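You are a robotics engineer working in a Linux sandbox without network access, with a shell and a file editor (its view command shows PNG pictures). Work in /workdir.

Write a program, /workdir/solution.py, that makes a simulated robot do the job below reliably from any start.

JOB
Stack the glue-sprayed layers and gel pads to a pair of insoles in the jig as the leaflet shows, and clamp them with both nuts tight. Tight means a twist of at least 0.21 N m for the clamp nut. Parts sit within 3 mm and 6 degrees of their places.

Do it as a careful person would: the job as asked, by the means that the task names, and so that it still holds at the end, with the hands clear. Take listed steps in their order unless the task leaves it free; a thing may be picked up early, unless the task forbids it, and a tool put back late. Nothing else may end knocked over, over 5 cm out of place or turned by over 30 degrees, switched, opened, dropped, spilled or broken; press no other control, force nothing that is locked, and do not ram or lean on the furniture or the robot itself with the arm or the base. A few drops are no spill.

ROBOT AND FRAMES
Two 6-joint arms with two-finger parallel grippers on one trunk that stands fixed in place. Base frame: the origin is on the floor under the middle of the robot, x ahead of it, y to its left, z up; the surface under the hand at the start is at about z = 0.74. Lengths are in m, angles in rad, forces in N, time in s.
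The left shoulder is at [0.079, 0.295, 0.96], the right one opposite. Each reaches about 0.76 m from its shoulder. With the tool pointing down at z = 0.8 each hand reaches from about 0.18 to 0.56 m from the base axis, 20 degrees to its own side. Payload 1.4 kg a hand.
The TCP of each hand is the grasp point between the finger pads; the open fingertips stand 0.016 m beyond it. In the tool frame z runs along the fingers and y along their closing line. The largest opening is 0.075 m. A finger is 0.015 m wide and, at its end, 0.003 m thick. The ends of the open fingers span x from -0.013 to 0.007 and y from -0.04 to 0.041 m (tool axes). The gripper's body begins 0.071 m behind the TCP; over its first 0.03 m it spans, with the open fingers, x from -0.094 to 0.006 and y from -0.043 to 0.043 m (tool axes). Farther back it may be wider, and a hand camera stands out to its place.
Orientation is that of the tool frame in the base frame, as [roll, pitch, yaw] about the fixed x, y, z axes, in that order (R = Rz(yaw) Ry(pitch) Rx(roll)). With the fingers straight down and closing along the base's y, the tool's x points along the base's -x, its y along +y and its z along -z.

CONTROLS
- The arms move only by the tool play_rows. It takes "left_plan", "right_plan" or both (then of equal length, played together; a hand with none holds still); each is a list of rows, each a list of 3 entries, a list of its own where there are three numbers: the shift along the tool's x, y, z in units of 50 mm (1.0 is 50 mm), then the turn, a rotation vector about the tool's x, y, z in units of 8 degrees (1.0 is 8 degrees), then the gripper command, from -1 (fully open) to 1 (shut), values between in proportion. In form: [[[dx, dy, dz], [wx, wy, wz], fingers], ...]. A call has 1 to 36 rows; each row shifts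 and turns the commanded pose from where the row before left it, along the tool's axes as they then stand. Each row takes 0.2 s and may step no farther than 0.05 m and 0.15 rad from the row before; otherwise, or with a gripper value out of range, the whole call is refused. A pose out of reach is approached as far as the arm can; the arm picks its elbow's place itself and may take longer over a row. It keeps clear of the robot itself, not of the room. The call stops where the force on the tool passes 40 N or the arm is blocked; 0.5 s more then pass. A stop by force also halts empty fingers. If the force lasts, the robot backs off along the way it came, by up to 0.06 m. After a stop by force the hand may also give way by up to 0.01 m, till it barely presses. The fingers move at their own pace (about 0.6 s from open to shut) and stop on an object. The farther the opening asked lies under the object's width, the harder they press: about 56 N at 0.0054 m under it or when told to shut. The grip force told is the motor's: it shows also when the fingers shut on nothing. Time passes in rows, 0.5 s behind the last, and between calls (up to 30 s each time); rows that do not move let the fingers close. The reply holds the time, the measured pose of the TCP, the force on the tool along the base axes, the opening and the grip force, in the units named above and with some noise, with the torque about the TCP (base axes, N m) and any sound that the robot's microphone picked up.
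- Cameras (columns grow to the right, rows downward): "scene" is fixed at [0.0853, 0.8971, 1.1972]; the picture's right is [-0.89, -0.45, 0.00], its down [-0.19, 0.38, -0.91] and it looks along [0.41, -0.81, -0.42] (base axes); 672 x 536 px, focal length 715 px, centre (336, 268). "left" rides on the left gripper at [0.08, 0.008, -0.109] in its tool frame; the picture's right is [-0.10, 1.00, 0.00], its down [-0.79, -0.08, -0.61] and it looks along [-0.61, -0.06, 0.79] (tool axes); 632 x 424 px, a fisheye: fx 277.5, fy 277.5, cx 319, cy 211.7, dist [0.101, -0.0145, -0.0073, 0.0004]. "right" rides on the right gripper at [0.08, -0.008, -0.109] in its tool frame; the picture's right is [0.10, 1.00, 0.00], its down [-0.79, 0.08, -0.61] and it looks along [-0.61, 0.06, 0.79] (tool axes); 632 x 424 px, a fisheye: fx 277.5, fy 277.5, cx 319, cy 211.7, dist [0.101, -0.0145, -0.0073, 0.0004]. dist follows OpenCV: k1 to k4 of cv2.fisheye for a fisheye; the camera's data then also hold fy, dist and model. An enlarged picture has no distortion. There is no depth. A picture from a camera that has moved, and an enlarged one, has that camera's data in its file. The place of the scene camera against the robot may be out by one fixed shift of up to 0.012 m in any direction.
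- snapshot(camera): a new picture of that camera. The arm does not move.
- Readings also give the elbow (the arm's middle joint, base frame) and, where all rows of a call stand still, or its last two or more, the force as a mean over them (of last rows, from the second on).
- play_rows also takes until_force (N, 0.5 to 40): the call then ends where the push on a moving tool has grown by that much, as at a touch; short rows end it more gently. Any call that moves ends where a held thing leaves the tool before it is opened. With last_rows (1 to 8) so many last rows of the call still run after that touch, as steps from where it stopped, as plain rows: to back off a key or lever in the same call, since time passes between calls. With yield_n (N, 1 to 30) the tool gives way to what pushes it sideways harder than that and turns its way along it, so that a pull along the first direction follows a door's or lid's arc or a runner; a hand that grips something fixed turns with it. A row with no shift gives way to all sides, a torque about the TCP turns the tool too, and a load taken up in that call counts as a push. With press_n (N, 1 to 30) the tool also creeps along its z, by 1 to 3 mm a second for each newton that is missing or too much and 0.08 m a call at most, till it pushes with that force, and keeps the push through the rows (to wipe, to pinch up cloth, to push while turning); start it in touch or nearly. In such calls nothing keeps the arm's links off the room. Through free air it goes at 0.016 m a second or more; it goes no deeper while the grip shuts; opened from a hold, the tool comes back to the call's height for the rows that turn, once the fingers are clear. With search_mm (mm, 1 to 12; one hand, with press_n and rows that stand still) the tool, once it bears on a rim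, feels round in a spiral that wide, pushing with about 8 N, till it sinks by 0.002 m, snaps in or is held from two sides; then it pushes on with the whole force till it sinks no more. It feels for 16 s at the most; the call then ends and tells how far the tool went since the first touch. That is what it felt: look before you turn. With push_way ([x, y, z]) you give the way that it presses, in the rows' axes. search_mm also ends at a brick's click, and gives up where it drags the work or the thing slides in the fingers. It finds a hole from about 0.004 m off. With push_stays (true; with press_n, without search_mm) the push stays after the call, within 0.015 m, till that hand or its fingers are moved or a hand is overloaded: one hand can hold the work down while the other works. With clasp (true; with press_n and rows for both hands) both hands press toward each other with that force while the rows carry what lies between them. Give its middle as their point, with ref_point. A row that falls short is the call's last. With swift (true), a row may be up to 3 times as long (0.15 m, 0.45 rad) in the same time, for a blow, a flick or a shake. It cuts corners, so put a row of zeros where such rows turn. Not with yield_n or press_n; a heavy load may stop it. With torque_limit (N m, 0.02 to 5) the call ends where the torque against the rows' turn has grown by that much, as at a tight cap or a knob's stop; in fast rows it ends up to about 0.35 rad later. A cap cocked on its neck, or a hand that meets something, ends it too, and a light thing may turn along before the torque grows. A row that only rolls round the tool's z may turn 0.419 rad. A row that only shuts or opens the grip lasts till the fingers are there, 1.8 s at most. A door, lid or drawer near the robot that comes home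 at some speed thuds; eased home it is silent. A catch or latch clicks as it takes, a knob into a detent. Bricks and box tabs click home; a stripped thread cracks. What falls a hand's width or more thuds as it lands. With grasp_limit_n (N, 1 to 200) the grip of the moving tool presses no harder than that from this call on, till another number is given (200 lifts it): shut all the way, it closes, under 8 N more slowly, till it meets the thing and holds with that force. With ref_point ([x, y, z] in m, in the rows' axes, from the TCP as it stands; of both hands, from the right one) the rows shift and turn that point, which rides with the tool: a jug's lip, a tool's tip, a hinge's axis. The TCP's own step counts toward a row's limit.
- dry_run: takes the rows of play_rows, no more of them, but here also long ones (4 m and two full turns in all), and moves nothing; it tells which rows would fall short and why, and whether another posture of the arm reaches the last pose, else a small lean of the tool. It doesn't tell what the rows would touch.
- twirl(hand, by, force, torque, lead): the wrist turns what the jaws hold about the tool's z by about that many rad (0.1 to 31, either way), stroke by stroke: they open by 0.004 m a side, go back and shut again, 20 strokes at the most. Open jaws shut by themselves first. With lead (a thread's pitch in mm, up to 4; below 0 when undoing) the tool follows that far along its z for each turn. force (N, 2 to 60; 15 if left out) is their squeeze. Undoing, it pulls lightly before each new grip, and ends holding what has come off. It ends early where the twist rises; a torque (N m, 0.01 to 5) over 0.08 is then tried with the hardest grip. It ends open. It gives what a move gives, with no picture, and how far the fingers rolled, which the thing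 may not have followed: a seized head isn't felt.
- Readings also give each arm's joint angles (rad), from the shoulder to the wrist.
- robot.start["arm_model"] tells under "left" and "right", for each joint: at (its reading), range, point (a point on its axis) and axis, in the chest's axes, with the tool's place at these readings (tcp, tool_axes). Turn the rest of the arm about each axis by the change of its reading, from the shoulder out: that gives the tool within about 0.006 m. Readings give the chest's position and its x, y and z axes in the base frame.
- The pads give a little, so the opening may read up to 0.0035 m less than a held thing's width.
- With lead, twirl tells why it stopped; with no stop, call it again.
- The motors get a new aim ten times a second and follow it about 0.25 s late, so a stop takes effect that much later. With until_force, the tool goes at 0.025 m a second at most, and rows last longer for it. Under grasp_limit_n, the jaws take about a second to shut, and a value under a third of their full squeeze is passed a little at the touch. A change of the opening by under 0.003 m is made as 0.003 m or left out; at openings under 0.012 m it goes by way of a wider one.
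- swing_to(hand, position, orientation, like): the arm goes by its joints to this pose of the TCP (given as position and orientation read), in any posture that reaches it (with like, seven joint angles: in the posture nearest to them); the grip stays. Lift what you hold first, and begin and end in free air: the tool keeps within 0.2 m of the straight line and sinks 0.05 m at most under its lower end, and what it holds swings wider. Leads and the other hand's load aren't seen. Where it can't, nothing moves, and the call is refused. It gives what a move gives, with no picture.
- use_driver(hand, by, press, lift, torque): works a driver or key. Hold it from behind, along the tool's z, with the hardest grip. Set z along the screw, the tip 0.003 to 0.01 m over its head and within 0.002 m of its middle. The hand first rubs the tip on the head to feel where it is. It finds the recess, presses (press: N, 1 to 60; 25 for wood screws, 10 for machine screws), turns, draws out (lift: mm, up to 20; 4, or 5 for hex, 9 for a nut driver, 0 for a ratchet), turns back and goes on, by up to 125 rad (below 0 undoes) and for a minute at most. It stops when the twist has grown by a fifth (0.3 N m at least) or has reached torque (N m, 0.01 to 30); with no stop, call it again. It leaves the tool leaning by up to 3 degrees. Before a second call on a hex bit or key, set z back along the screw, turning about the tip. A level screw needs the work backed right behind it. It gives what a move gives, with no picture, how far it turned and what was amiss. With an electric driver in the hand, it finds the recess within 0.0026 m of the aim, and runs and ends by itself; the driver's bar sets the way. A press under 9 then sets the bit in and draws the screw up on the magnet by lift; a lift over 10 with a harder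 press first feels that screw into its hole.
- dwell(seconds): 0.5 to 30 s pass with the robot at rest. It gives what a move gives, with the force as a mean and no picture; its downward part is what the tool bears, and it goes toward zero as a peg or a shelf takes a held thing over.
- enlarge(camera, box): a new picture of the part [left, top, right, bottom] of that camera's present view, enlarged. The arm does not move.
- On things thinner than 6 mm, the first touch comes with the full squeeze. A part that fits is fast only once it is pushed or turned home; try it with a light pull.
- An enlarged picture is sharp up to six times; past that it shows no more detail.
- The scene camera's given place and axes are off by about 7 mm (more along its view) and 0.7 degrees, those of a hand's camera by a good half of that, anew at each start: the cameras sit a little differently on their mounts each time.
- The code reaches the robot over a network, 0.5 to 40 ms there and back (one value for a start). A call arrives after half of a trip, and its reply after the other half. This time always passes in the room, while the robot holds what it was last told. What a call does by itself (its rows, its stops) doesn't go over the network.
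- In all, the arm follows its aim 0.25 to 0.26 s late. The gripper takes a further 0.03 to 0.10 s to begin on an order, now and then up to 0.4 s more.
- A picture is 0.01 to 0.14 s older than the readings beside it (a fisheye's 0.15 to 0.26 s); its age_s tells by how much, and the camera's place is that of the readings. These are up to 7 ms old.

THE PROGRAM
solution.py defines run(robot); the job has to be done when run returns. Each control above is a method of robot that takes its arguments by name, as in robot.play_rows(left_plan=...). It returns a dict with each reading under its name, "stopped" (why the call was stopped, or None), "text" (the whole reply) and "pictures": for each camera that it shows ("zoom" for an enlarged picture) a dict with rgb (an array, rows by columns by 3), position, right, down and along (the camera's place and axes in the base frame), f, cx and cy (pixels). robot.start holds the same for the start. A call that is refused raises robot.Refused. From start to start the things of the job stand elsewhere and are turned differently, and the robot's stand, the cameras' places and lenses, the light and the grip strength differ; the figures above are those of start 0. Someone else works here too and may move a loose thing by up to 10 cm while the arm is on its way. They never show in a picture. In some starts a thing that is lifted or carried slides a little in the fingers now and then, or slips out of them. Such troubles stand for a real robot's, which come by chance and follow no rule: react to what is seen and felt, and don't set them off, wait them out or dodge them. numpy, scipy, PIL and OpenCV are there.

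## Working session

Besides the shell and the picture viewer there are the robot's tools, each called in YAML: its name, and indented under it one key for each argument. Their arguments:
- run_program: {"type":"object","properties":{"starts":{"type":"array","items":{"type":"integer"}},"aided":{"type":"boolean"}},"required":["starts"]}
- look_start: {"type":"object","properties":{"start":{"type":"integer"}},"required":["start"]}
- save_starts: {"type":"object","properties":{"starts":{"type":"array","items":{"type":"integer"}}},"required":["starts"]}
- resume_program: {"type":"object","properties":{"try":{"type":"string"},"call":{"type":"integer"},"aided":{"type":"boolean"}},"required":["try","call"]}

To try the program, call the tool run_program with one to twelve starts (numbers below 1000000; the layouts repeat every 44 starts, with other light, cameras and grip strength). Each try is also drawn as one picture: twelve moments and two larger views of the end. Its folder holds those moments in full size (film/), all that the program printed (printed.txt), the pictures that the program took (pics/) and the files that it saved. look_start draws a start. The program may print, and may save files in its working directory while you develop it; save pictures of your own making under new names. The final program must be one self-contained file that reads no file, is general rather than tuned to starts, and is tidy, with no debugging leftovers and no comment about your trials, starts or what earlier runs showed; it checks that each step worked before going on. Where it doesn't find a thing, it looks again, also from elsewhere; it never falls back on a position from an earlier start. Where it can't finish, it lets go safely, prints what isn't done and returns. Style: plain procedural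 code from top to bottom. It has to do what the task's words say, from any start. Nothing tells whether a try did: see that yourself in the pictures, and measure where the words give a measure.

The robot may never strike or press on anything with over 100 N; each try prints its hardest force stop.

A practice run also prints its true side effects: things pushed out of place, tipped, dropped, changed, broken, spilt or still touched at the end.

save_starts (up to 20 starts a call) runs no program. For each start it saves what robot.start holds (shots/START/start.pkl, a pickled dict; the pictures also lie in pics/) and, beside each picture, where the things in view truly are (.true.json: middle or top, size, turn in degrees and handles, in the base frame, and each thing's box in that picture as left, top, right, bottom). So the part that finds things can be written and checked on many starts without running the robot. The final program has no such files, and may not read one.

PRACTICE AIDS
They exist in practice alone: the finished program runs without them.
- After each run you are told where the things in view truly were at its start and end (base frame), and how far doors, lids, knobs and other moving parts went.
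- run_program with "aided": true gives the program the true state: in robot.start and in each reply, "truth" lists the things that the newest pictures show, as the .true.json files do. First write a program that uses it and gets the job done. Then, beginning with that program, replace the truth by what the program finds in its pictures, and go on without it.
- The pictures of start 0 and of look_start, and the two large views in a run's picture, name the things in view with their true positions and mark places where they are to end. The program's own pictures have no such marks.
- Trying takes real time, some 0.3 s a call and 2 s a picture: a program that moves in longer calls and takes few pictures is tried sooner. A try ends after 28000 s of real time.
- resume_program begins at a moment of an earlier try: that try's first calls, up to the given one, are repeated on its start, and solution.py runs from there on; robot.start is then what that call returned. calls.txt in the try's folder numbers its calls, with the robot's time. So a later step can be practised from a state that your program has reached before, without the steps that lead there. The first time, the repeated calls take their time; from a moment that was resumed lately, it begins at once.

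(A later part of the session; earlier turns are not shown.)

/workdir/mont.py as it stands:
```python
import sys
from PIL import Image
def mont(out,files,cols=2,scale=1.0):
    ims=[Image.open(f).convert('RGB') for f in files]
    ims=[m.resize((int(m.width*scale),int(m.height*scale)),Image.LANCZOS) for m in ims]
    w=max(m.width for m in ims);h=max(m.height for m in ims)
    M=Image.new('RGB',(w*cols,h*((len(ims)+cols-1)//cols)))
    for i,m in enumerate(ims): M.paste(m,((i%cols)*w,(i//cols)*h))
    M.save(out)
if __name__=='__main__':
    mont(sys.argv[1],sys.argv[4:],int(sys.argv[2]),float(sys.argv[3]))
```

View /workdir/pics/a.png

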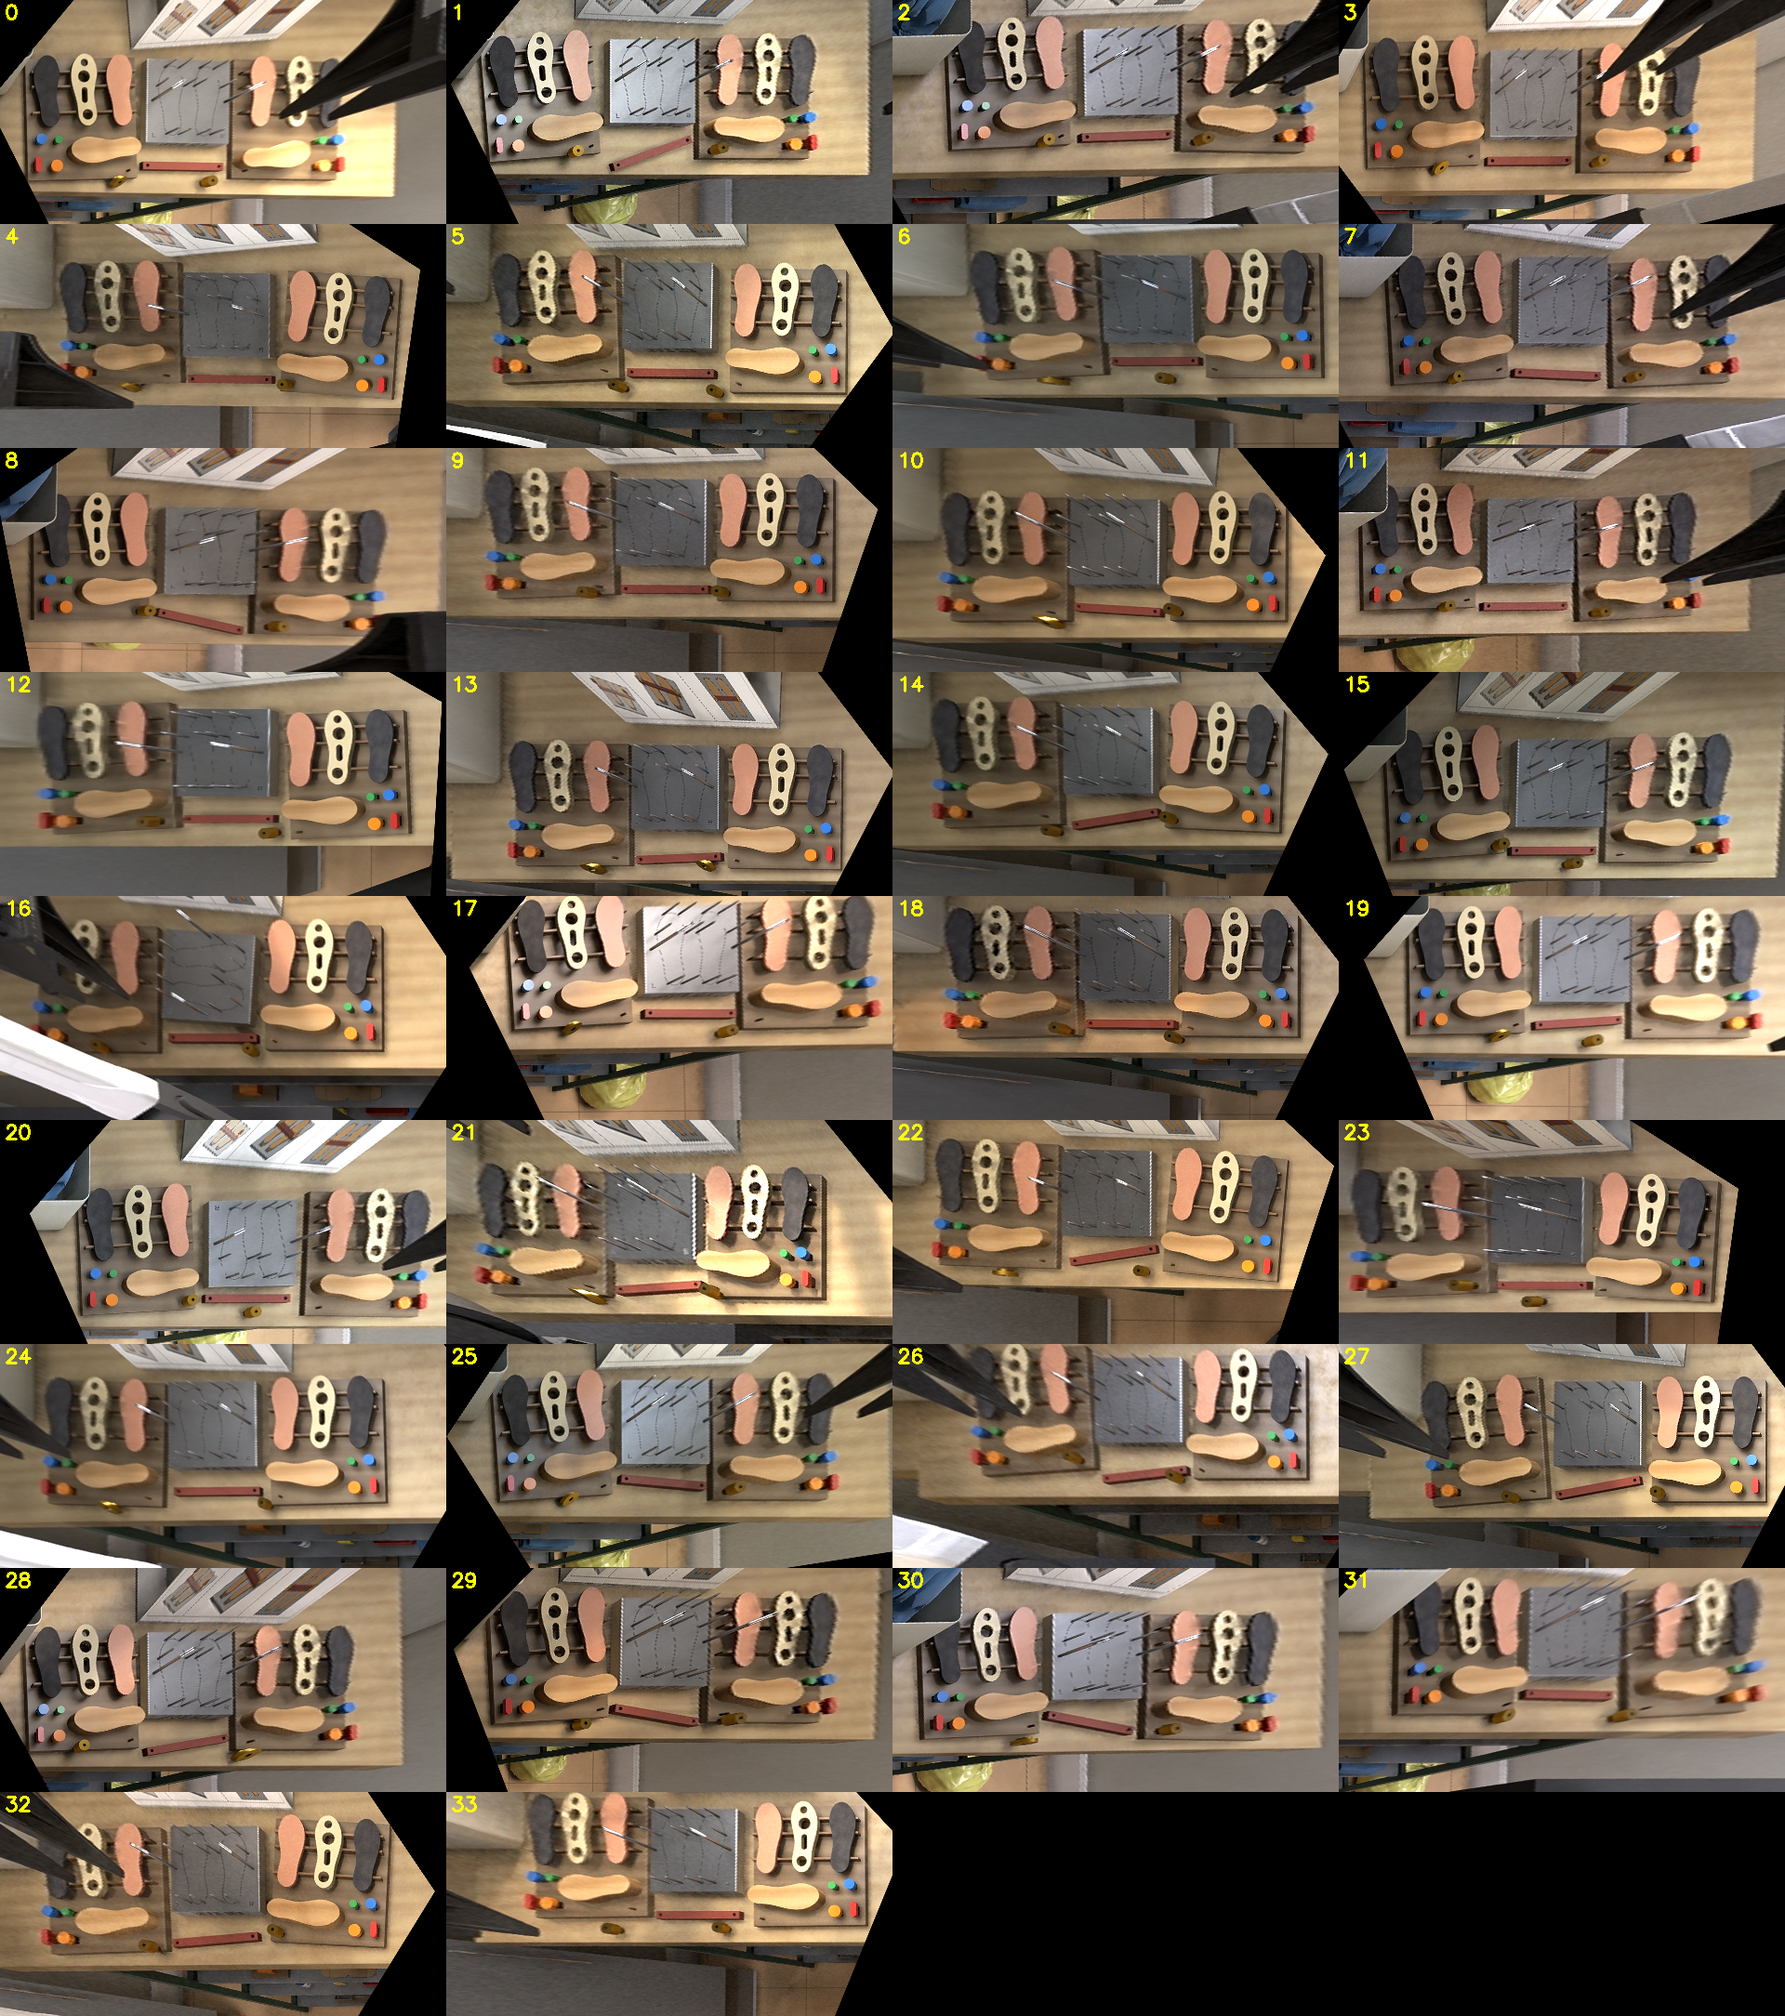

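```bash
cd /workdir; cat > solution.py <<'E'
import numpy as np, time, pickle
from scipy.spatial.transform import Rotation as Rot
def pose(r,h): return np.array(r[h+'_position']),Rot.from_euler('xyz',r[h+'_orientation']).as_matrix()
def tool(head,tilt): return Rot.from_euler('z',head,degrees=True).as_matrix()@Rot.from_euler('y',-tilt,degrees=True).as_matrix()@np.diag([-1.,1,-1])
def rows(p,R,p1,R1,g):
    w=Rot.from_matrix(R.T@R1).as_rotvec()
    n=int(max(1,np.ceil(np.linalg.norm(p1-p)/0.03),np.ceil(np.linalg.norm(w)/0.12)))
    out=[]
    for i in range(n):
        out.append([(R.T@(p1-p)/n/0.05).tolist(),(w/n/np.radians(8)).tolist(),g])
        R=R@Rot.from_rotvec(w/n).as_matrix()
    return out
def run(robot):
    log=[]
    r=robot.start
    for k in range(3):
        t=time.time();r=robot.play_rows(left_plan=[[[0,0,0],[0,0,0],-1]]);print(r['clock'],r['left_position'],r['left_orientation'],list(r['pictures']),time.time()-t)
    print(r['text'])
    for d in [0.02]*5+[-0.02]*5:
        r=robot.play_rows(left_plan=[[[d,d,d],[0,0,0],-1]]);print(r['clock'],r['left_position'],r['left_orientation'],r['left_force'])
    cmd=pose(robot.start,'left')
    for P,hd,tl in [((0.45,0.06,0.9),0,0),((0.49,0.1,0.86),-60,0),((0.48,0.06,0.88),60,0),((0.36,0.06,0.85),0,0),((0.5,0.36,0.9),0,0),((0.52,0.33,0.88),80,0),((0.4,0.4,0.88),0,0),((0.54,0.364,0.81),0,25),((0.54,0.12,0.85),0,30),((0.35,0.25,0.83),0,0)]:
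        new=(np.array(P),tool(hd,tl))
        rw=rows(*cmd,*new,-1)
        print(robot.dry_run(left_plan=rw)['text'])
        t=time.time();r=robot.play_rows(left_plan=rw);cmd=new
        p,R=pose(r,'left')
        print(P,hd,tl,'err',np.round((p-P)*1000,1),np.round(np.degrees(Rot.from_matrix(R@new[1].T).as_rotvec()),2),r['left_force'],r['left_moment'],r['left_joint angles'],r['stopped'],time.time()-t)
        t=time.time();s=robot.snapshot(camera='left');t1=time.time()
        z=robot.enlarge(camera='left',box=[166,30,466,330]);print(z['text'],t1-t,time.time()-t1)
        log.append((r,s,z))
    print(s['text'])
    pickle.dump(log,open('log.pkl','wb'))
E
```

```text
(no output)
```

run_program:
  starts: [3]

```text
start 3: the program ran to its end; ended at 29 s after 53 calls; force stops 0; side effects: none; picture: runs/005_start3/film.png
truly, at the start (base frame, m): lay-up jig middle [0.545, 0.06, 0.772], turned -90.0 degrees; left-foot fibre board middle [0.593, 0.264, 0.758], turned -89.0 degrees; left-foot cut-out foam layer middle [0.59, 0.364, 0.759], turned -89.0 degrees; left-foot top cover middle [0.588, 0.464, 0.758], turned -89.0 degrees; left-foot press block middle [0.429, 0.304, 0.756], turned 1.0 degrees; heel gel pad middle [0.459, 0.479, 0.758], turned -89.0 degrees; arch gel pad middle [0.39, 0.488, 0.758], turned -89.0 degrees; ball gel pad middle [0.387, 0.438, 0.758], turned -89.0 degrees; toe gel pad middle [0.457, 0.432, 0.758], turned -89.0 degrees; right-foot fibre board middle [0.571, -0.141, 0.758], turned -90.0 degrees; right-foot cut-out foam layer middle [0.571, -0.241, 0.759], turned -90.0 degrees; right-foot top cover middle [0.571, -0.341, 0.758], turned -90.0 degrees; right-foot press block middle [0.409, -0.185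, 0.756], turned -180.0 degrees; heel gel pad middle [0.443, -0.36, 0.758], turned -90.0 degrees; arch gel pad middle [0.375, -0.37, 0.758], turned -90.0 degrees; ball gel pad middle [0.37, -0.32, 0.758], turned -90.0 degrees
truly, at the end (base frame, m): lay-up jig middle [0.545, 0.06, 0.772], turned -90.0 degrees; left-foot fibre board middle [0.593, 0.264, 0.758], turned -89.0 degrees; left-foot cut-out foam layer middle [0.59, 0.364, 0.759], turned -89.0 degrees; left-foot top cover middle [0.588, 0.464, 0.758], turned -89.0 degrees; left-foot press block middle [0.429, 0.304, 0.756], turned 1.0 degrees; heel gel pad middle [0.459, 0.479, 0.758], turned -89.0 degrees; arch gel pad middle [0.39, 0.488, 0.758], turned -89.0 degrees; ball gel pad middle [0.387, 0.438, 0.758], turned -89.0 degrees; toe gel pad middle [0.457, 0.432, 0.758], turned -89.0 degrees; right-foot fibre board middle [0.571, -0.141, 0.758], turned -90.0 degrees; right-foot cut-out foam layer middle [0.571, -0.241, 0.759], turned -90.0 degrees; right-foot top cover middle [0.571, -0.341, 0.758], turned -90.0 degrees; right-foot press block middle [0.409, -0.185, 0.756], turned -180.0 degrees; heel gel pad middle [0.443, -0.36, 0.758], turned -90.0 degrees; arch gel pad middle [0.375, -0.37, 0.758], turned -90.0 degrees; ball gel pad middle [0.37, -0.32, 0.758], turned -90.0 degrees
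0] [0.01, 0.04, 0.04] [0.295, 0.855, 0.0, 1.257, 1.073, 1.567, -1.415] None 1.2059240341186523
1.73 times; it has an f, cx and cy of its own 2.0380401611328125 0.8442661762237549
left hand would fall short: row 3, 4, 5, 6, 7, 8, 9, 10, 11, 12 (row 3: joint 4 at its end (1 is at the shoulder); short by 0.015 m and 0.0 rad; no clear posture reaches the last pose from here)
(0.5, 0.36, 0.9) 0 0 err [  69.8 -187.5  -52.4] [   1.18   -2.55 -100.56] [-2.2, 1.1, -0.2] [-0.04, -0.03, -0.07] [0.326, 1.295, 0.0, 0.29, 1.513, 1.567, -1.429] None 0.7097949981689453
1.73 times; it has an f, cx and cy of its own 1.191936731338501 0.7709364891052246
left hand would fall short: row 2, 4, 7 (row 2: joint 4 at its end (1 is at the shoulder); short by 0.003 m and 0.122 rad; no clear posture reaches the last pose from here; it does with the tool turned by [0.105, -0.244, 0.0] rad about the base axes)
(0.52, 0.33, 0.88) 80 0 err [  40.6 -155.5  -44.1] [   1.01   -0.74 -173.99] [0.6, 0.8, -1.2] [-0.03, -0.01, -0.05] [0.326, 1.306, 0.0, 0.318, 1.504, 1.566, -1.312] None 0.7119848728179932
1.73 times; it has an f, cx and cy of its own 0.95560622215271 0.8381545543670654
left hand would fall short: row 1, 2, 3, 4, 5, 6, 7, 8, 9, 10, 11, 12 (row 1: joint 4 at its end (1 is at the shoulder); short by 0.009 m and 0.087 rad; no clear posture reaches the last pose from here)
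(0.4, 0.4, 0.88) 0 0 err [ 160.5 -225.8  -38.7] [  0.21  -1.08 -94.68] [0.7, 1.1, 0.2] [-0.05, -0.02, 0.02] [0.328, 1.3, 0.0, 0.307, 1.518, 1.567, -1.326] None 0.4349067211151123
1.73 times; it has an f, cx and cy of its own 0.9146437644958496 0.731184720993042
every row is in reach
(0.54, 0.364, 0.81) 0 25 err [  -5.9 -283.7  -10.5] [  9.16   2.6  -91.71] [2.3, 6.4, 13.6] [0.51, -0.42, 0.33] [0.429, 1.04, 0.0, 0.97, 0.948, 1.316, -1.168] None 0.8503940105438232
1.73 times; it has an f, cx and cy of its own 1.2069640159606934 0.9847395420074463
every row is in reach
(0.54, 0.12, 0.85) 0 30 err [-271.9  -55.8  -47.3] [  0.7    0.74 -96.85] [2.7, -1.6, -1.0] [0.06, -0.01, -0.02] [0.737, 0.248, 0.0, 2.335, 0.248, 1.161, -0.888] None 1.273054838180542
1.73 times; it has an f, cx and cy of its own 0.9135830402374268 0.8311975002288818
every row is in reach
(0.35, 0.25, 0.83) 0 0 err [ 67.7 -17.1 -39.1] [  0.18  -2.59 -95.28] [-4.5, 1.1, 0.4] [-0.07, -0.05, 0.07] [0.297, 0.56, 0.0, 1.894, 0.651, 1.553, -1.367] None 1.032710075378418
1.73 times; it has an f, cx and cy of its own 0.831122636795044 0.7338006496429443
taken
```

```bash
cd /workdir; d=$(ls -d runs/*|tail -1); ls $d $d/pics; cat $d/printed.txt
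```

```text
runs/005_start3:
calls.txt
film
film.png
log.pkl
pics
printed.txt
solution.py

runs/005_start3/pics:
000_left.json
000_left.png
000_right.json
000_right.png
000_scene.json
000_scene.png
018_left.json
018_left.png
019_zoom.json
019_zoom.png
022_left.json
022_left.png
023_zoom.json
023_zoom.png
026_left.json
026_left.png
027_zoom.json
027_zoom.png
031_left.json
031_left.png
032_zoom.json
032_zoom.png
035_left.json
035_left.png
036_zoom.json
036_zoom.png
039_left.json
039_left.png
040_zoom.json
040_zoom.png
043_left.json
043_left.png
044_zoom.json
044_zoom.png
048_left.json
048_left.png
049_zoom.json
049_zoom.png
052_left.json
052_left.png
053_zoom.json
053_zoom.png
056_left.json
056_left.png
057_zoom.json
057_zoom.png
0.8 [0.353, 0.2363, 0.9569] [-3.131, -0.005, 3.133] [] 0.41034436225891113
1.5 [0.353, 0.2363, 0.9569] [-3.131, -0.005, 3.133] [] 0.3225529193878174
2.3 [0.353, 0.2363, 0.9569] [-3.131, -0.005, 3.133] [] 0.34349989891052246
clock: 2.3
left_position: [0.353, 0.2363, 0.9569]
left_orientation: [-3.131, -0.005, 3.133]
left_force: [0.2, 0.1, 0.2]
left_mean force: [-0.06, -0.02, -0.38]
left_moment: [0.03, -0.02, 0.01]
left_gripper_width: 0.0749
left_grip_force: 0.0
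left_joint angles: [0.183, 0.278, 0.0, 1.602, 1.267, 1.56, 0.175]
left_elbow: [0.1509, 0.283, 1.214]
right_position: [0.2592, -0.0756, 1.0174]
right_orientation: [3.133, -0.007, -3.126]
right_force: [-0.4, 0.3, -0.3]
right_mean force: [0.21, 0.3, -0.08]
right_moment: [-0.01, 0.04, -0.01]
right_gripper_width: 0.0749
right_grip_force: 0.0
right_joint angles: [0.742, 0.239, 0.0, 1.408, 1.494, 1.56, 0.726]
right_elbow: [0.121, -0.244, 1.2169]
left joints allow a turn about the tool's z of: [2.269, -1.92]
chest position: [-0.0001, 0.0, 0.96]
chest axes: [[1.0, 0.0, 0.0], [0.0, 1.0, 0.0], [0.0, 0.0, 1.0]]
3.0 [0.3531, 0.2366, 0.9568] [-3.131, -0.005, 3.135] [1.1, 0.8, 0.3]
3.8 [0.3522, 0.2366, 0.9562] [-3.131, -0.007, 3.135] [3.6, 0.5, 1.9]
4.5 [0.3505, 0.2378, 0.9535] [-3.133, -0.016, 3.136] [3.0, -1.3, 1.7]
5.3 [0.3496, 0.2379, 0.9521] [-3.133, -0.017, 3.136] [3.5, -1.3, 2.3]
6.0 [0.3485, 0.2381, 0.9497] [-3.135, -0.021, 3.136] [3.8, -0.6, 1.8]
6.8 [0.3487, 0.2381, 0.9497] [-3.135, -0.019, 3.136] [1.7, -0.9, -0.2]
7.5 [0.3487, 0.2381, 0.9498] [-3.135, -0.021, 3.136] [1.5, -2.0, -0.7]
8.2 [0.3486, 0.2377, 0.9499] [-3.135, -0.021, 3.135] [-1.2, 0.6, -2.6]
9.0 [0.349, 0.237, 0.9507] [-3.133, -0.019, 3.135] [-2.6, 0.3, -3.6]
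9.8 [0.3497, 0.2368, 0.9527] [-3.133, -0.015, 3.133] [-2.6, 0.9, -2.4]
every row is in reach
(0.45, 0.06, 0.9) 0 0 err [ 4.6 -2.1  3.8] [-1.48 -1.31 -0.85] [-5.0, 3.5, -1.7] [0.01, -0.03, -0.04] [0.501, 1.028, 0.0, 0.592, 1.491, 1.559, 0.487] None 0.9666109085083008
1.73 times; it has an f, cx and cy of its own 1.4224395751953125 1.0162076950073242
every row is in reach
(0.49, 0.1, 0.86) -60 0 err [-5.1 -4.6  8.3] [-0.35  0.03  1.7 ] [-3.0, 1.2, 0.4] [-0.01, 0.06, 0.02] [0.494, 1.133, 0.0, 0.532, 1.475, 1.566, -0.524] None 1.1044256687164307
1.73 times; it has an f, cx and cy of its own 1.1242961883544922 0.8499343395233154
left hand would fall short: row 4 (row 4: joint 4 at its end (1 is at the shoulder); short by 0.004 m and 0.122 rad; another posture of the arm reaches the last pose)
(0.48, 0.06, 0.88) 60 0 err [  4.6  30.5 -14.1] [  -0.12   -0.68 -101.17] [0.5, -2.0, -0.3] [-0.01, 0.01, -0.07] [0.478, 1.213, 0.0, 0.384, 1.536, 1.566, -0.241] None 0.7867259979248047
1.73 times; it has an f, cx and cy of its own 0.9074497222900391 0.8048996925354004
every row is in reach
(0.36, 0.06, 0.85) 0 0 err [136.5 152.4 -31.2] [ -1.68   2.12 -97.88] [4.6, -1.5, -1.0] [0.01, 0.04, 0.04] [0.295, 0.855, 0.0, 1.257, 1.073, 1.567, -1.415] None 1.2059240341186523
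1.73 times; it has an f, cx and cy of its own 2.0380401611328125 0.8442661762237549
left hand would fall short: row 3, 4, 5, 6, 7, 8, 9, 10, 11, 12 (row 3: joint 4 at its end (1 is at the shoulder); short by 0.015 m and 0.0 rad; no clear posture reaches the last pose from here)
(0.5, 0.36, 0.9) 0 0 err [  69.8 -187.5  -52.4] [   1.18   -2.55 -100.56] [-2.2, 1.1, -0.2] [-0.04, -0.03, -0.07] [0.326, 1.295, 0.0, 0.29, 1.513, 1.567, -1.429] None 0.7097949981689453
1.73 times; it has an f, cx and cy of its own 1.191936731338501 0.7709364891052246
left hand would fall short: row 2, 4, 7 (row 2: joint 4 at its end (1 is at the shoulder); short by 0.003 m and 0.122 rad; no clear posture reaches the last pose from here; it does with the tool turned by [0.105, -0.244, 0.0] rad about the base axes)
(0.52, 0.33, 0.88) 80 0 err [  40.6 -155.5  -44.1] [   1.01   -0.74 -173.99] [0.6, 0.8, -1.2] [-0.03, -0.01, -0.05] [0.326, 1.306, 0.0, 0.318, 1.504, 1.566, -1.312] None 0.7119848728179932
1.73 times; it has an f, cx and cy of its own 0.95560622215271 0.8381545543670654
left hand would fall short: row 1, 2, 3, 4, 5, 6, 7, 8, 9, 10, 11, 12 (row 1: joint 4 at its end (1 is at the shoulder); short by 0.009 m and 0.087 rad; no clear posture reaches the last pose from here)
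(0.4, 0.4, 0.88) 0 0 err [ 160.5 -225.8  -38.7] [  0.21  -1.08 -94.68] [0.7, 1.1, 0.2] [-0.05, -0.02, 0.02] [0.328, 1.3, 0.0, 0.307, 1.518, 1.567, -1.326] None 0.4349067211151123
1.73 times; it has an f, cx and cy of its own 0.9146437644958496 0.731184720993042
every row is in reach
(0.54, 0.364, 0.81) 0 25 err [  -5.9 -283.7  -10.5] [  9.16   2.6  -91.71] [2.3, 6.4, 13.6] [0.51, -0.42, 0.33] [0.429, 1.04, 0.0, 0.97, 0.948, 1.316, -1.168] None 0.8503940105438232
1.73 times; it has an f, cx and cy of its own 1.2069640159606934 0.9847395420074463
every row is in reach
(0.54, 0.12, 0.85) 0 30 err [-271.9  -55.8  -47.3] [  0.7    0.74 -96.85] [2.7, -1.6, -1.0] [0.06, -0.01, -0.02] [0.737, 0.248, 0.0, 2.335, 0.248, 1.161, -0.888] None 1.273054838180542
1.73 times; it has an f, cx and cy of its own 0.9135830402374268 0.8311975002288818
every row is in reach
(0.35, 0.25, 0.83) 0 0 err [ 67.7 -17.1 -39.1] [  0.18  -2.59 -95.28] [-4.5, 1.1, 0.4] [-0.07, -0.05, 0.07] [0.297, 0.56, 0.0, 1.894, 0.651, 1.553, -1.367] None 1.032710075378418
1.73 times; it has an f, cx and cy of its own 0.831122636795044 0.7338006496429443
taken
```

```bash
cd /workdir; cat > k0.py <<'E'
import pickle,numpy as np
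from scipy.spatial.transform import Rotation as Rot
np.set_printoptions(precision=5,suppress=True,linewidth=150)
for h in ['left','right']:
  out=[]
  for i in range(34):
    m=pickle.load(open(f'shots/{i}/start.pkl','rb'))['arm_model'][h]
    P=np.array(m['point']+[m['tcp']]);A=np.array(m['axis']+m['tool_axes'])
    q=np.array([0,0,0,np.pi/2,np.pi/2,np.pi/2,0])
    for j in [0,1,3,4,5,6]:
        R=Rot.from_rotvec(A[j]/np.linalg.norm(A[j])*(q[j]-m['at'][j])).as_matrix()
        P[j+1:]=(P[j+1:]-P[j])@R.T+P[j];A[j+1:]=A[j+1:]@R.T
    out.append(np.vstack([P,A]))
  print(np.hstack([np.mean(out,0),np.std(out,0)]))
E
python3 k0.py; python3 mont.py pics/a.png 3 1 runs/005_start3/pics/{018_left,019_zoom,022_left,023_zoom,056_left,057_zoom}.png
```

```text
[[ 0.06     0.3     -0.0409   0.       0.       0.     ]
 [ 0.08001  0.29998 -0.       0.00003  0.00003  0.     ]
 [ 0.08001  0.29998 -0.       0.00003  0.00003  0.     ]
 [ 0.08     0.29997  0.26401  0.00003  0.00003  0.00003]
 [ 0.325    0.29998  0.324    0.00003  0.00003  0.00004]
 [ 0.36451  0.29999  0.25     0.00003  0.00003  0.00004]
 [ 0.325    0.3      0.21469  0.00003  0.00003  0.00004]
 [ 0.28101  0.3      0.0837   0.00004  0.00004  0.00004]
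 [ 0.       0.      -1.       0.       0.       0.     ]
 [ 0.       1.       0.       0.00007  0.00003  0.     ]
 [ 0.       0.       0.       0.       0.       0.     ]
 [ 0.       1.       0.       0.00007  0.00003  0.     ]
 [ 0.       1.       0.       0.00007  0.00003  0.     ]
 [ 1.      -0.      -0.00001  0.00003  0.00007  0.0001 ]
 [ 0.00001  0.00002  1.00001  0.0001   0.00005  0.00004]
 [-1.00001  0.00001  0.       0.00003  0.00007  0.00012]
 [ 0.00001  1.      -0.00001  0.00008  0.00003  0.00005]
 [-0.00001 -0.00002 -1.00001  0.0001   0.00005  0.00004]]
[[ 0.06    -0.3     -0.0409   0.       0.       0.     ]
 [ 0.08    -0.29997 -0.       0.00003  0.00003  0.     ]
 [ 0.08    -0.29997 -0.       0.00003  0.00003  0.     ]
 [ 0.08    -0.29997  0.264    0.00003  0.00003  0.00003]
 [ 0.325   -0.29997  0.324    0.00003  0.00003  0.00004]
 [ 0.3645  -0.3      0.25     0.00003  0.00003  0.00003]
 [ 0.325   -0.29999  0.21469  0.00003  0.00003  0.00004]
 [ 0.28101 -0.3      0.0837   0.00003  0.00003  0.00004]
 [ 0.       0.       1.       0.       0.       0.     ]
 [-0.       1.00001  0.       0.00006  0.00002  0.     ]
 [ 0.       0.       0.       0.       0.       0.     ]
 [-0.       1.00001 -0.       0.00006  0.00002  0.     ]
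 [-0.       1.00001 -0.       0.00006  0.00002  0.     ]
 [-1.00001 -0.00001  0.       0.00003  0.00006  0.00009]
 [ 0.00001 -0.00001 -1.       0.00009  0.00005  0.00003]
 [-1.00001 -0.00001  0.       0.00003  0.00007  0.00009]
 [-0.00002  1.      -0.00002  0.00008  0.00003  0.00005]
 [ 0.00001 -0.00001 -1.       0.00009  0.00005  0.00003]]
```

View /workdir/pics/a.png

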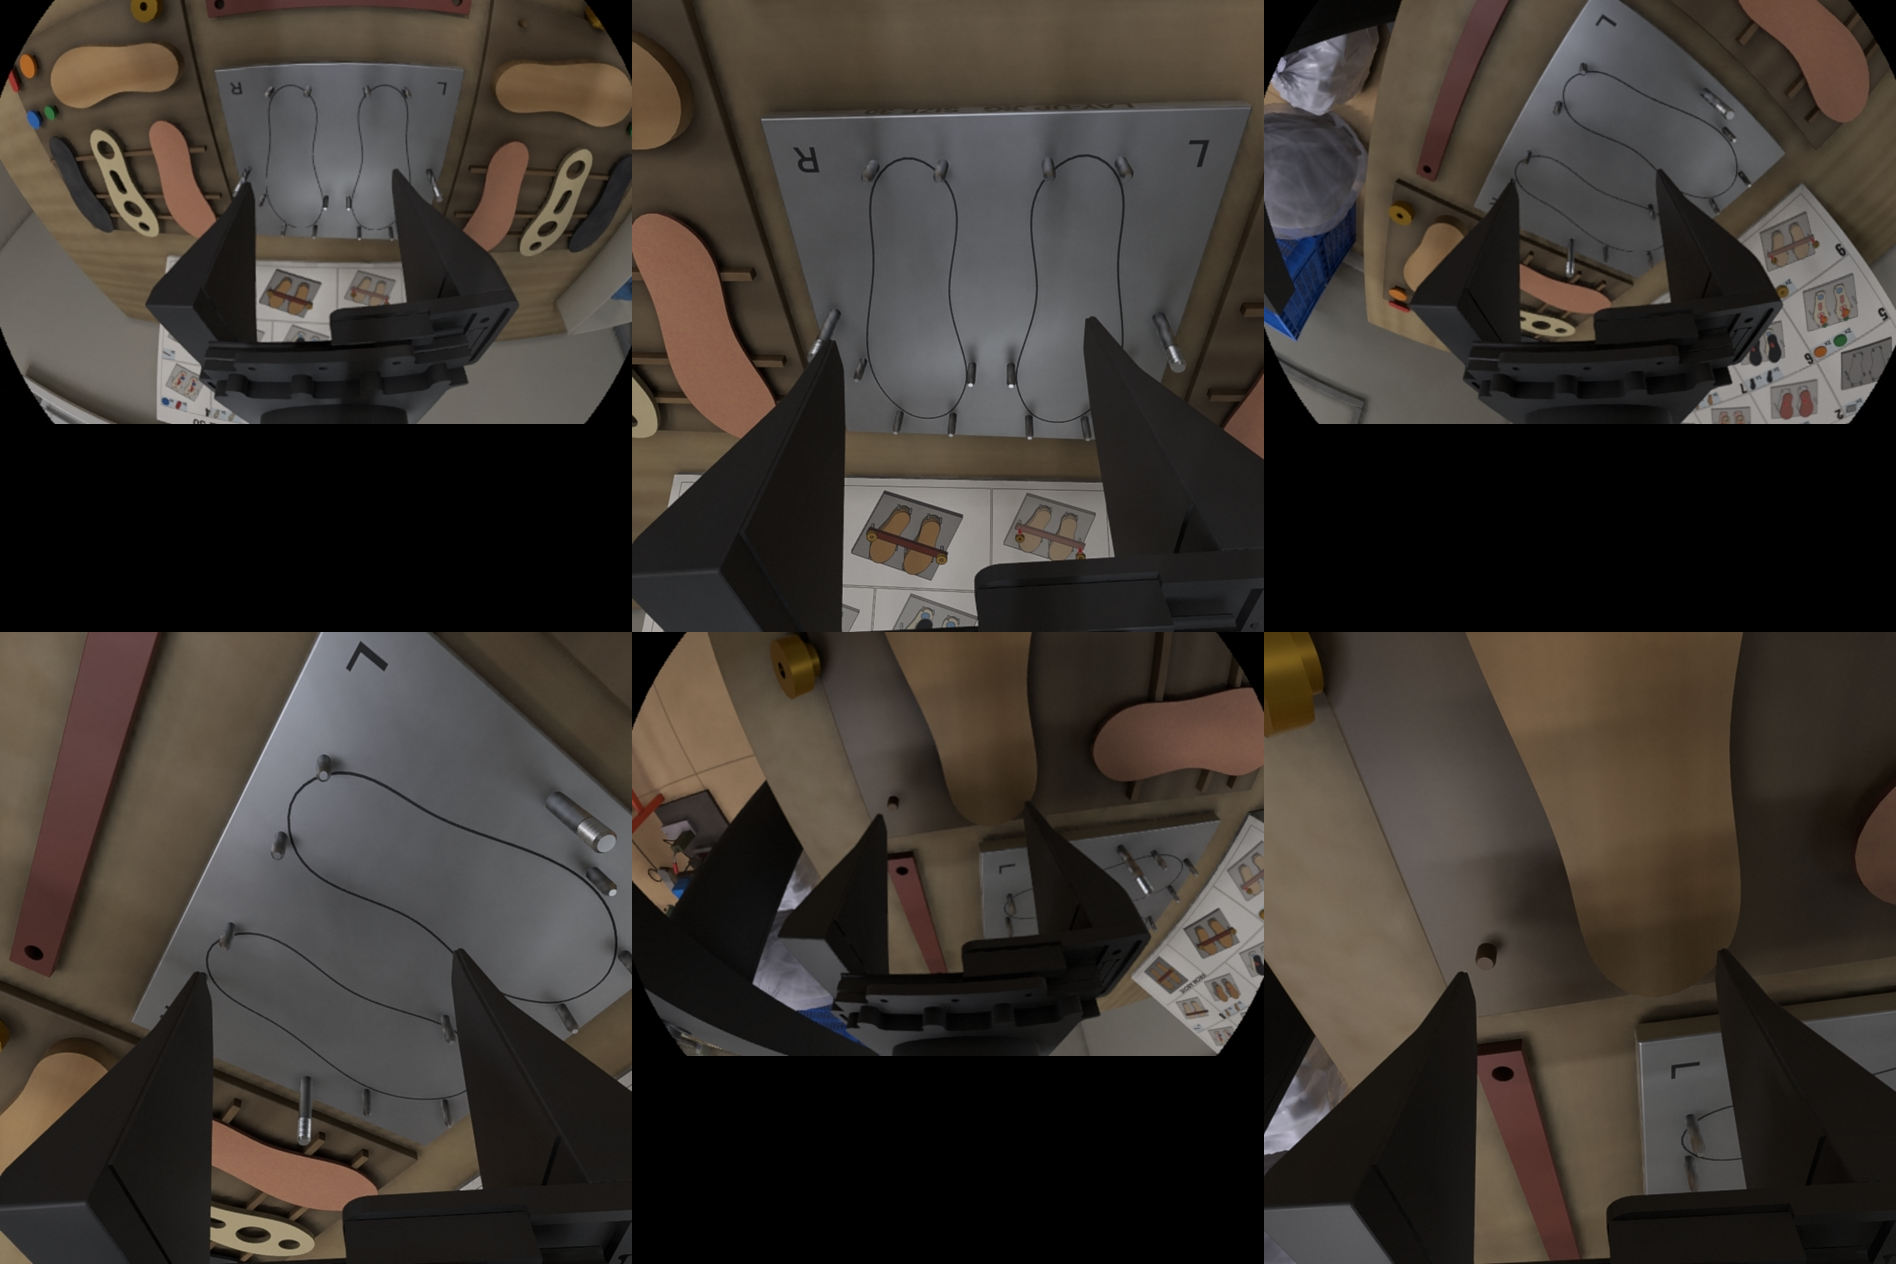

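```bash
mkdir -p /workdir/src; cd /workdir; cat > src/kin.py <<'E'
import numpy as np
import cv2
from scipy.spatial.transform import Rotation

MM = 0.001
DEG = np.pi / 180
SIDE = {"left": 1, "right": -1}
HANDS = ("left", "right")


# ---------------------------------------------------------------- frames

def turn(vector):
    return cv2.Rodrigues(np.asarray(vector, float))[0]


def turn_vector(matrix):
    return Rotation.from_matrix(matrix).as_rotvec()


def frame(position=(0, 0, 0), rotation=None):
    T = np.eye(4)
    T[:3, 3] = position
    if rotation is not None:
        T[:3, :3] = rotation
    return T


def flat(x, y, z, yaw=0.0):
    return frame((x, y, z), turn((0, 0, yaw)))


def inverse(T):
    return frame(-T[:3, :3].T @ T[:3, 3], T[:3, :3].T)


def apply(T, points):
    return np.asarray(points) @ T[:3, :3].T + T[:3, 3]


def yaw_of(T):
    return np.arctan2(T[1, 0], T[0, 0])


def wrap(angle):
    return (angle + np.pi) % (2 * np.pi) - np.pi


def unit(v):
    return v / np.maximum(np.linalg.norm(v, axis=-1, keepdims=True), 1e-12)


def raised(T, dz):
    return frame((0, 0, dz)) @ T


def pointing(heading, tilt):
    """Tool axes with a level closing line and the fingers tilted from straight down toward the heading."""
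    return turn((0, 0, heading)) @ turn((0, -tilt, 0)) @ np.diag([-1.0, 1.0, -1.0])


def difference(A, B):
    """Shift and turn (base axes) that lead from pose B to pose A."""
    return np.r_[A[:3, 3] - B[:3, 3], turn_vector(A[:3, :3] @ B[:3, :3].T)]


def displaced(T, step):
    return frame(T[:3, 3] + step[:3], turn(step[3:]) @ T[:3, :3])


# ---------------------------------------------------------------- kinematics

ARM_BASE = {hand: np.array([0.06, 0.3 * SIDE[hand], 0.96]) for hand in HANDS}
LINKS = np.array([[0.02, 0, 0], [0, 0, 0.264], [0.245, 0, 0.06], [0, 0, -0.074], [0, 0, 0], [-0.044, 0, -0.1663]])
AXES = np.eye(3)[[2, 1, 1, 1, 0, 2]]
JOINT_LOW = np.array([-2.5, -1.535, -1.535, -3.106, -1.535, -2.059])
JOINT_HIGH = np.array([2.5, 2.059, 1.483, -0.035, 1.535, 2.059])


def forward(hand, q):
    """Tool pose and Jacobian at the joint angles q."""
    R, p = np.eye(3), ARM_BASE[hand]
    points, axes = [], []
    for axis, angle, link in zip(AXES, q, LINKS):
        points.append(p)
        axes.append(R @ axis)
        R = R @ turn(axis * angle)
        p = p + R @ link
    axes = np.array(axes)
    return frame(p, R * [-1, 1, -1]), np.vstack([np.cross(axes, p - np.array(points)).T, axes.T])


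def solve_arm(hand, T, margin=0.03):
    """Joint angles for a tool pose, or None where it is not in reach with that margin (rad)."""
    R = T[:3, :3] * [-1, 1, -1]
    wrist = T[:3, 3] - R @ LINKS[5] - ARM_BASE[hand]
    azimuth = np.arctan2(wrist[1], wrist[0])
    R = turn((0, 0, -azimuth)) @ R
    pitch, roll, spin = np.arctan2(R[0, 2], R[2, 2]), -np.arcsin(R[1, 2]), np.arctan2(R[1, 0], R[1, 1])
    out = np.hypot(wrist[0], wrist[1]) - LINKS[0, 0] - LINKS[3, 2] * np.sin(pitch)
    up = wrist[2] - LINKS[3, 2] * np.cos(pitch)
    upper, fore = LINKS[1, 2], np.linalg.norm(LINKS[2])
    cosine = (out ** 2 + up ** 2 - upper ** 2 - fore ** 2) / (2 * upper * fore)
    if abs(cosine) > np.cos(0.1 + 5 * margin):
        return None
    bend = np.arccos(cosine)
    shoulder = np.arctan2(out, up) - np.arctan2(fore * np.sin(bend), upper + fore * cosine)
    elbow = bend - np.arctan2(LINKS[2, 0], LINKS[2, 2])
    q = np.array([azimuth, shoulder, elbow, pitch - shoulder - elbow, roll, spin])
    return q if np.all(q > JOINT_LOW + margin) and np.all(q < JOINT_HIGH - margin) else None


def read_joints(reply, hand):
    """Joint angles from a reply, refined with the tool's pose reading."""
    a, s = reply[hand + "_joint angles"], SIDE[hand]
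    q = np.array([-s * a[0], a[1], a[3] - np.pi / 2, a[4] - np.pi / 2, s * (a[5] - np.pi / 2), s * a[6]])
    T, J = forward(hand, q)
    read = frame(reply[hand + "_position"], Rotation.from_euler("xyz", reply[hand + "_orientation"]).as_matrix())
    weight = np.array([5, 5, 5, 1, 1, 1.0])
    A = J * weight[:, None]
    return q + np.linalg.solve(A.T @ A + np.eye(6), A.T @ (difference(read, T) * weight))
E
cat > /tmp/t.py <<'E'
import pickle,time
np.set_printoptions(precision=4,suppress=True,linewidth=170)
CMD={}
def rows_to(h,q1,g=-1,step=0.03):
    q0=CMD[h]
    n=1
    while True:
        Ts=[forward(h,q0+(q1-q0)*k/n)[0] for k in range(n+1)]
        D=[inverse(a)@b for a,b in zip(Ts,Ts[1:])]
        if max(np.linalg.norm(d[:3,3]) for d in D)<step and max(np.linalg.norm(turn_vector(d[:3,:3])) for d in D)<0.14: break
        n+=1
    CMD[h]=q1
    return [[(d[:3,3]/0.05).tolist(),(turn_vector(d[:3,:3])/(8*DEG)).tolist(),g] for d in D]
def run(robot):
    log=[];pics=[]
    def go(h,q,g=-1):
        r=robot.play_rows(**{h+'_plan':rows_to(h,q,g)})
        log.append((h,q,read_joints(r,h),r))
        return r
    home={}
    for h in HANDS:
        T=frame((0.3,0.33*SIDE[h],0.95),pointing(0,0))
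        r=robot.swing_to(hand=h,position=T[:3,3].tolist(),orientation=Rotation.from_matrix(T[:3,:3]).as_euler('xyz').tolist())
        home[h]=CMD[h]=solve_arm(h,T)
        print(r['text'][-300:],CMD[h]-read_joints(r,h))
    h='left'
    q0=solve_arm(h,frame((0.45,0.15,0.86),pointing(0,0.2)))
    go(h,q0)
    for s in list(range(1,11))+list(range(9,-11,-1))+list(range(-9,1)):
        go(h,q0+0.003*s*np.array([1,1,-1,1,1,1]))
    for h in HANDS:
      s=SIDE[h]
      for P,hd,tl in [((0.43,0.0,0.89),0,0),((0.49,0.04,0.86),-60,0),((0.5,0.12,0.88),-90,0),((0.36,0.0,0.85),0,0),((0.45,0.045,0.82),0,15),((0.52,0.045,0.82),0,25),((0.48,0.3,0.88),0,0),((0.54,0.22,0.86),80,0),((0.53,0.36,0.86),-80,0),((0.4,0.36,0.86),0,0),((0.54,0.3,0.81),0,25),((0.35,0.19,0.86),0,0),((0.3,0.1,0.95),0,0)]:
        P=(P[0],0.01+s*P[1],P[2])
        q=solve_arm(h,frame(P,pointing(s*hd*DEG,tl*DEG)))
        if q is None: print('no',h,P); continue
        r=go(h,q)
        print(h,P,(q-log[-1][2])*1000,r['stopped'])
        a=robot.snapshot(camera=h)['pictures'][h]
        b=robot.enlarge(camera=h,box=[176,10,456,290])['pictures']['zoom']
        pics.append((h,log[-1][2],a,b,q))
      go(h,home[h])
    pickle.dump((log,pics),open('log.pkl','wb'))
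E
cat src/kin.py /tmp/t.py > solution.py
```

```text
(no output)
```

run_program:
  starts: [4]

```text
start 4: the program ran to its end; ended at 91 s after 111 calls; force stops 0; side effects: none; picture: runs/006_start4/film.png
truly, at the start (base frame, m): lay-up jig middle [0.545, 0.01, 0.772], turned -90.0 degrees; left-foot fibre board middle [0.59, 0.214, 0.758], turned -88.0 degrees; left-foot cut-out foam layer middle [0.587, 0.314, 0.759], turned -88.0 degrees; left-foot top cover middle [0.584, 0.414, 0.758], turned -88.0 degrees; left-foot press block middle [0.426, 0.253, 0.756], turned 2.0 degrees; heel gel pad middle [0.455, 0.428, 0.758], turned -88.0 degrees; arch gel pad middle [0.386, 0.436, 0.758], turned -88.0 degrees; ball gel pad middle [0.383, 0.386, 0.758], turned -88.0 degrees; toe gel pad middle [0.453, 0.381, 0.758], turned -88.0 degrees; right-foot fibre board middle [0.568, -0.206, 0.758], turned -94.0 degrees; right-foot cut-out foam layer middle [0.562, -0.305, 0.759], turned -94.0 degrees; right-foot top cover middle [0.556, -0.405, 0.758], turned -94.0 degrees; right-foot press block middle [0.403, -0.24, 0.756], turned 176.0 degrees; heel gel pad middle [0.426, -0.416, 0.758], turned -94.0 degrees; arch gel pad middle [0.358, -0.422, 0.758], turned -94.0 degrees; ball gel pad middle [0.356, -0.372, 0.758], turned -94.0 degrees
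truly, at the end (base frame, m): lay-up jig middle [0.545, 0.01, 0.772], turned -90.0 degrees; left-foot fibre board middle [0.59, 0.214, 0.758], turned -88.0 degrees; left-foot cut-out foam layer middle [0.587, 0.314, 0.759], turned -88.0 degrees; left-foot top cover middle [0.584, 0.414, 0.758], turned -88.0 degrees; left-foot press block middle [0.426, 0.253, 0.756], turned 2.0 degrees; heel gel pad middle [0.455, 0.428, 0.758], turned -88.0 degrees; arch gel pad middle [0.386, 0.436, 0.758], turned -88.0 degrees; ball gel pad middle [0.383, 0.386, 0.758], turned -88.0 degrees; toe gel pad middle [0.453, 0.381, 0.758], turned -88.0 degrees; right-foot fibre board middle [0.568, -0.206, 0.758], turned -94.0 degrees; right-foot cut-out foam layer middle [0.562, -0.305, 0.759], turned -94.0 degrees; right-foot top cover middle [0.556, -0.405, 0.758], turned -94.0 degrees; right-foot press block middle [0.403, -0.24, 0.756], turned 176.0 degrees; heel gel pad middle [0.426, -0.416, 0.758], turned -94.0 degrees; arch gel pad middle [0.358, -0.422, 0.758], turned -94.0 degrees; ball gel pad middle [0.356, -0.372, 0.758], turned -94.0 degrees
0, 0.0001, 0.0], [-0.0001, 1.0, 0.0], [0.0, 0.0, 1.0]] [-0.0012 -0.0113  0.0095 -0.0126  0.0013 -0.0408]
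]
right_moment: [0.01, 0.0, -0.05]
right_gripper_width: 0.075
right_grip_force: 0.0
right_joint angles: [-0.105, 0.075, 0.0, 1.869, 1.21, 1.574, -0.063]
right_elbow: [0.099, -0.3039, 1.223]
chest position: [-0.0001, -0.0, 0.9601]
chest axes: [[1.0, -0.0001, 0.0], [0.0001, 1.0, 0.0], [0.0, 0.0, 1.0]] [-0.0002 -0.0157  0.0149 -0.0117  0.0028  0.042 ]
no left (0.43, 0.01, 0.89)
no left (0.49, 0.05, 0.86)
left (0.5, 0.13, 0.88) [ -6.75    29.0316 -23.7921  20.1884  -9.7615 -35.6923] None
left (0.36, 0.01, 0.85) [ -4.0445 -28.1272   7.521  -15.1754  -6.3785  40.6148] None
left (0.45, 0.055, 0.82) [  2.1765 -20.7914  20.9845 -34.3623  15.7602 -15.3843] None
left (0.52, 0.055, 0.82) [  3.6736  21.8193 -15.4319 -20.6778  19.0482 -13.5893] None
left (0.48, 0.31, 0.88) [  2.9048 -26.6531 -17.7726  23.5581 -22.318  -23.5368] None
left (0.54, 0.23, 0.86) [ -7.4457  24.0485 -20.6195  13.6094  -8.2299  46.0344] None
left (0.53, 0.37, 0.86) [  6.5613 -27.5285   3.1053  -7.3333 -10.7077 -41.7988] None
left (0.4, 0.37, 0.86) [  6.1911 -20.9872   8.4216 -16.0294  -9.5815  36.4942] None
left (0.54, 0.31, 0.81) [ -4.6273  16.8394  -9.4127 -24.4213 -12.3496   9.7115] None
left (0.35, 0.2, 0.86) [ -4.5133 -21.603   15.5498  13.8517   2.7371  20.0006] None
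left (0.3, 0.11, 0.95) [ -4.9923 -15.2316 -18.6391  17.2889   4.9606  20.6412] None
no right (0.43, 0.01, 0.89)
no right (0.49, -0.03, 0.86)
right (0.5, -0.11, 0.88) [  0.9184  24.0796 -18.7521  13.9126  -5.3117  18.7247] None
right (0.36, 0.01, 0.85) [  5.2636 -36.8945  19.3711 -17.457   -8.7934 -45.8684] None
right (0.45, -0.034999999999999996, 0.82) [ -2.8436 -32.6903  20.1993 -30.9548 -16.7986  20.1809] None
right (0.52, -0.034999999999999996, 0.82) [ -4.8898  27.1438 -27.0651  -8.8214 -13.857   15.6671] None
right (0.48, -0.29, 0.88) [  0.3247 -22.2409 -24.7077  23.7294  16.9057  20.367 ] None
right (0.54, -0.21, 0.86) [  8.6855  29.826  -29.3952  17.5493   6.9139 -46.1122] None
right (0.53, -0.35, 0.86) [ -4.9418 -36.2124  17.9304 -12.7843   6.6487  29.5231] None
right (0.4, -0.35, 0.86) [ -8.6114 -26.1671  13.8313 -17.1003   7.1385 -38.7754] None
right (0.54, -0.29, 0.81) [  2.8177  17.0093 -12.7967 -31.3435  -4.3523 -16.8675] None
right (0.35, -0.18, 0.86) [  3.672  -26.1582  17.1674  14.0986  -0.0166 -22.5687] None
right (0.3, -0.09000000000000001, 0.95) [  4.3036 -16.6522 -22.0397  28.4759  -5.1047 -23.2931] None
```

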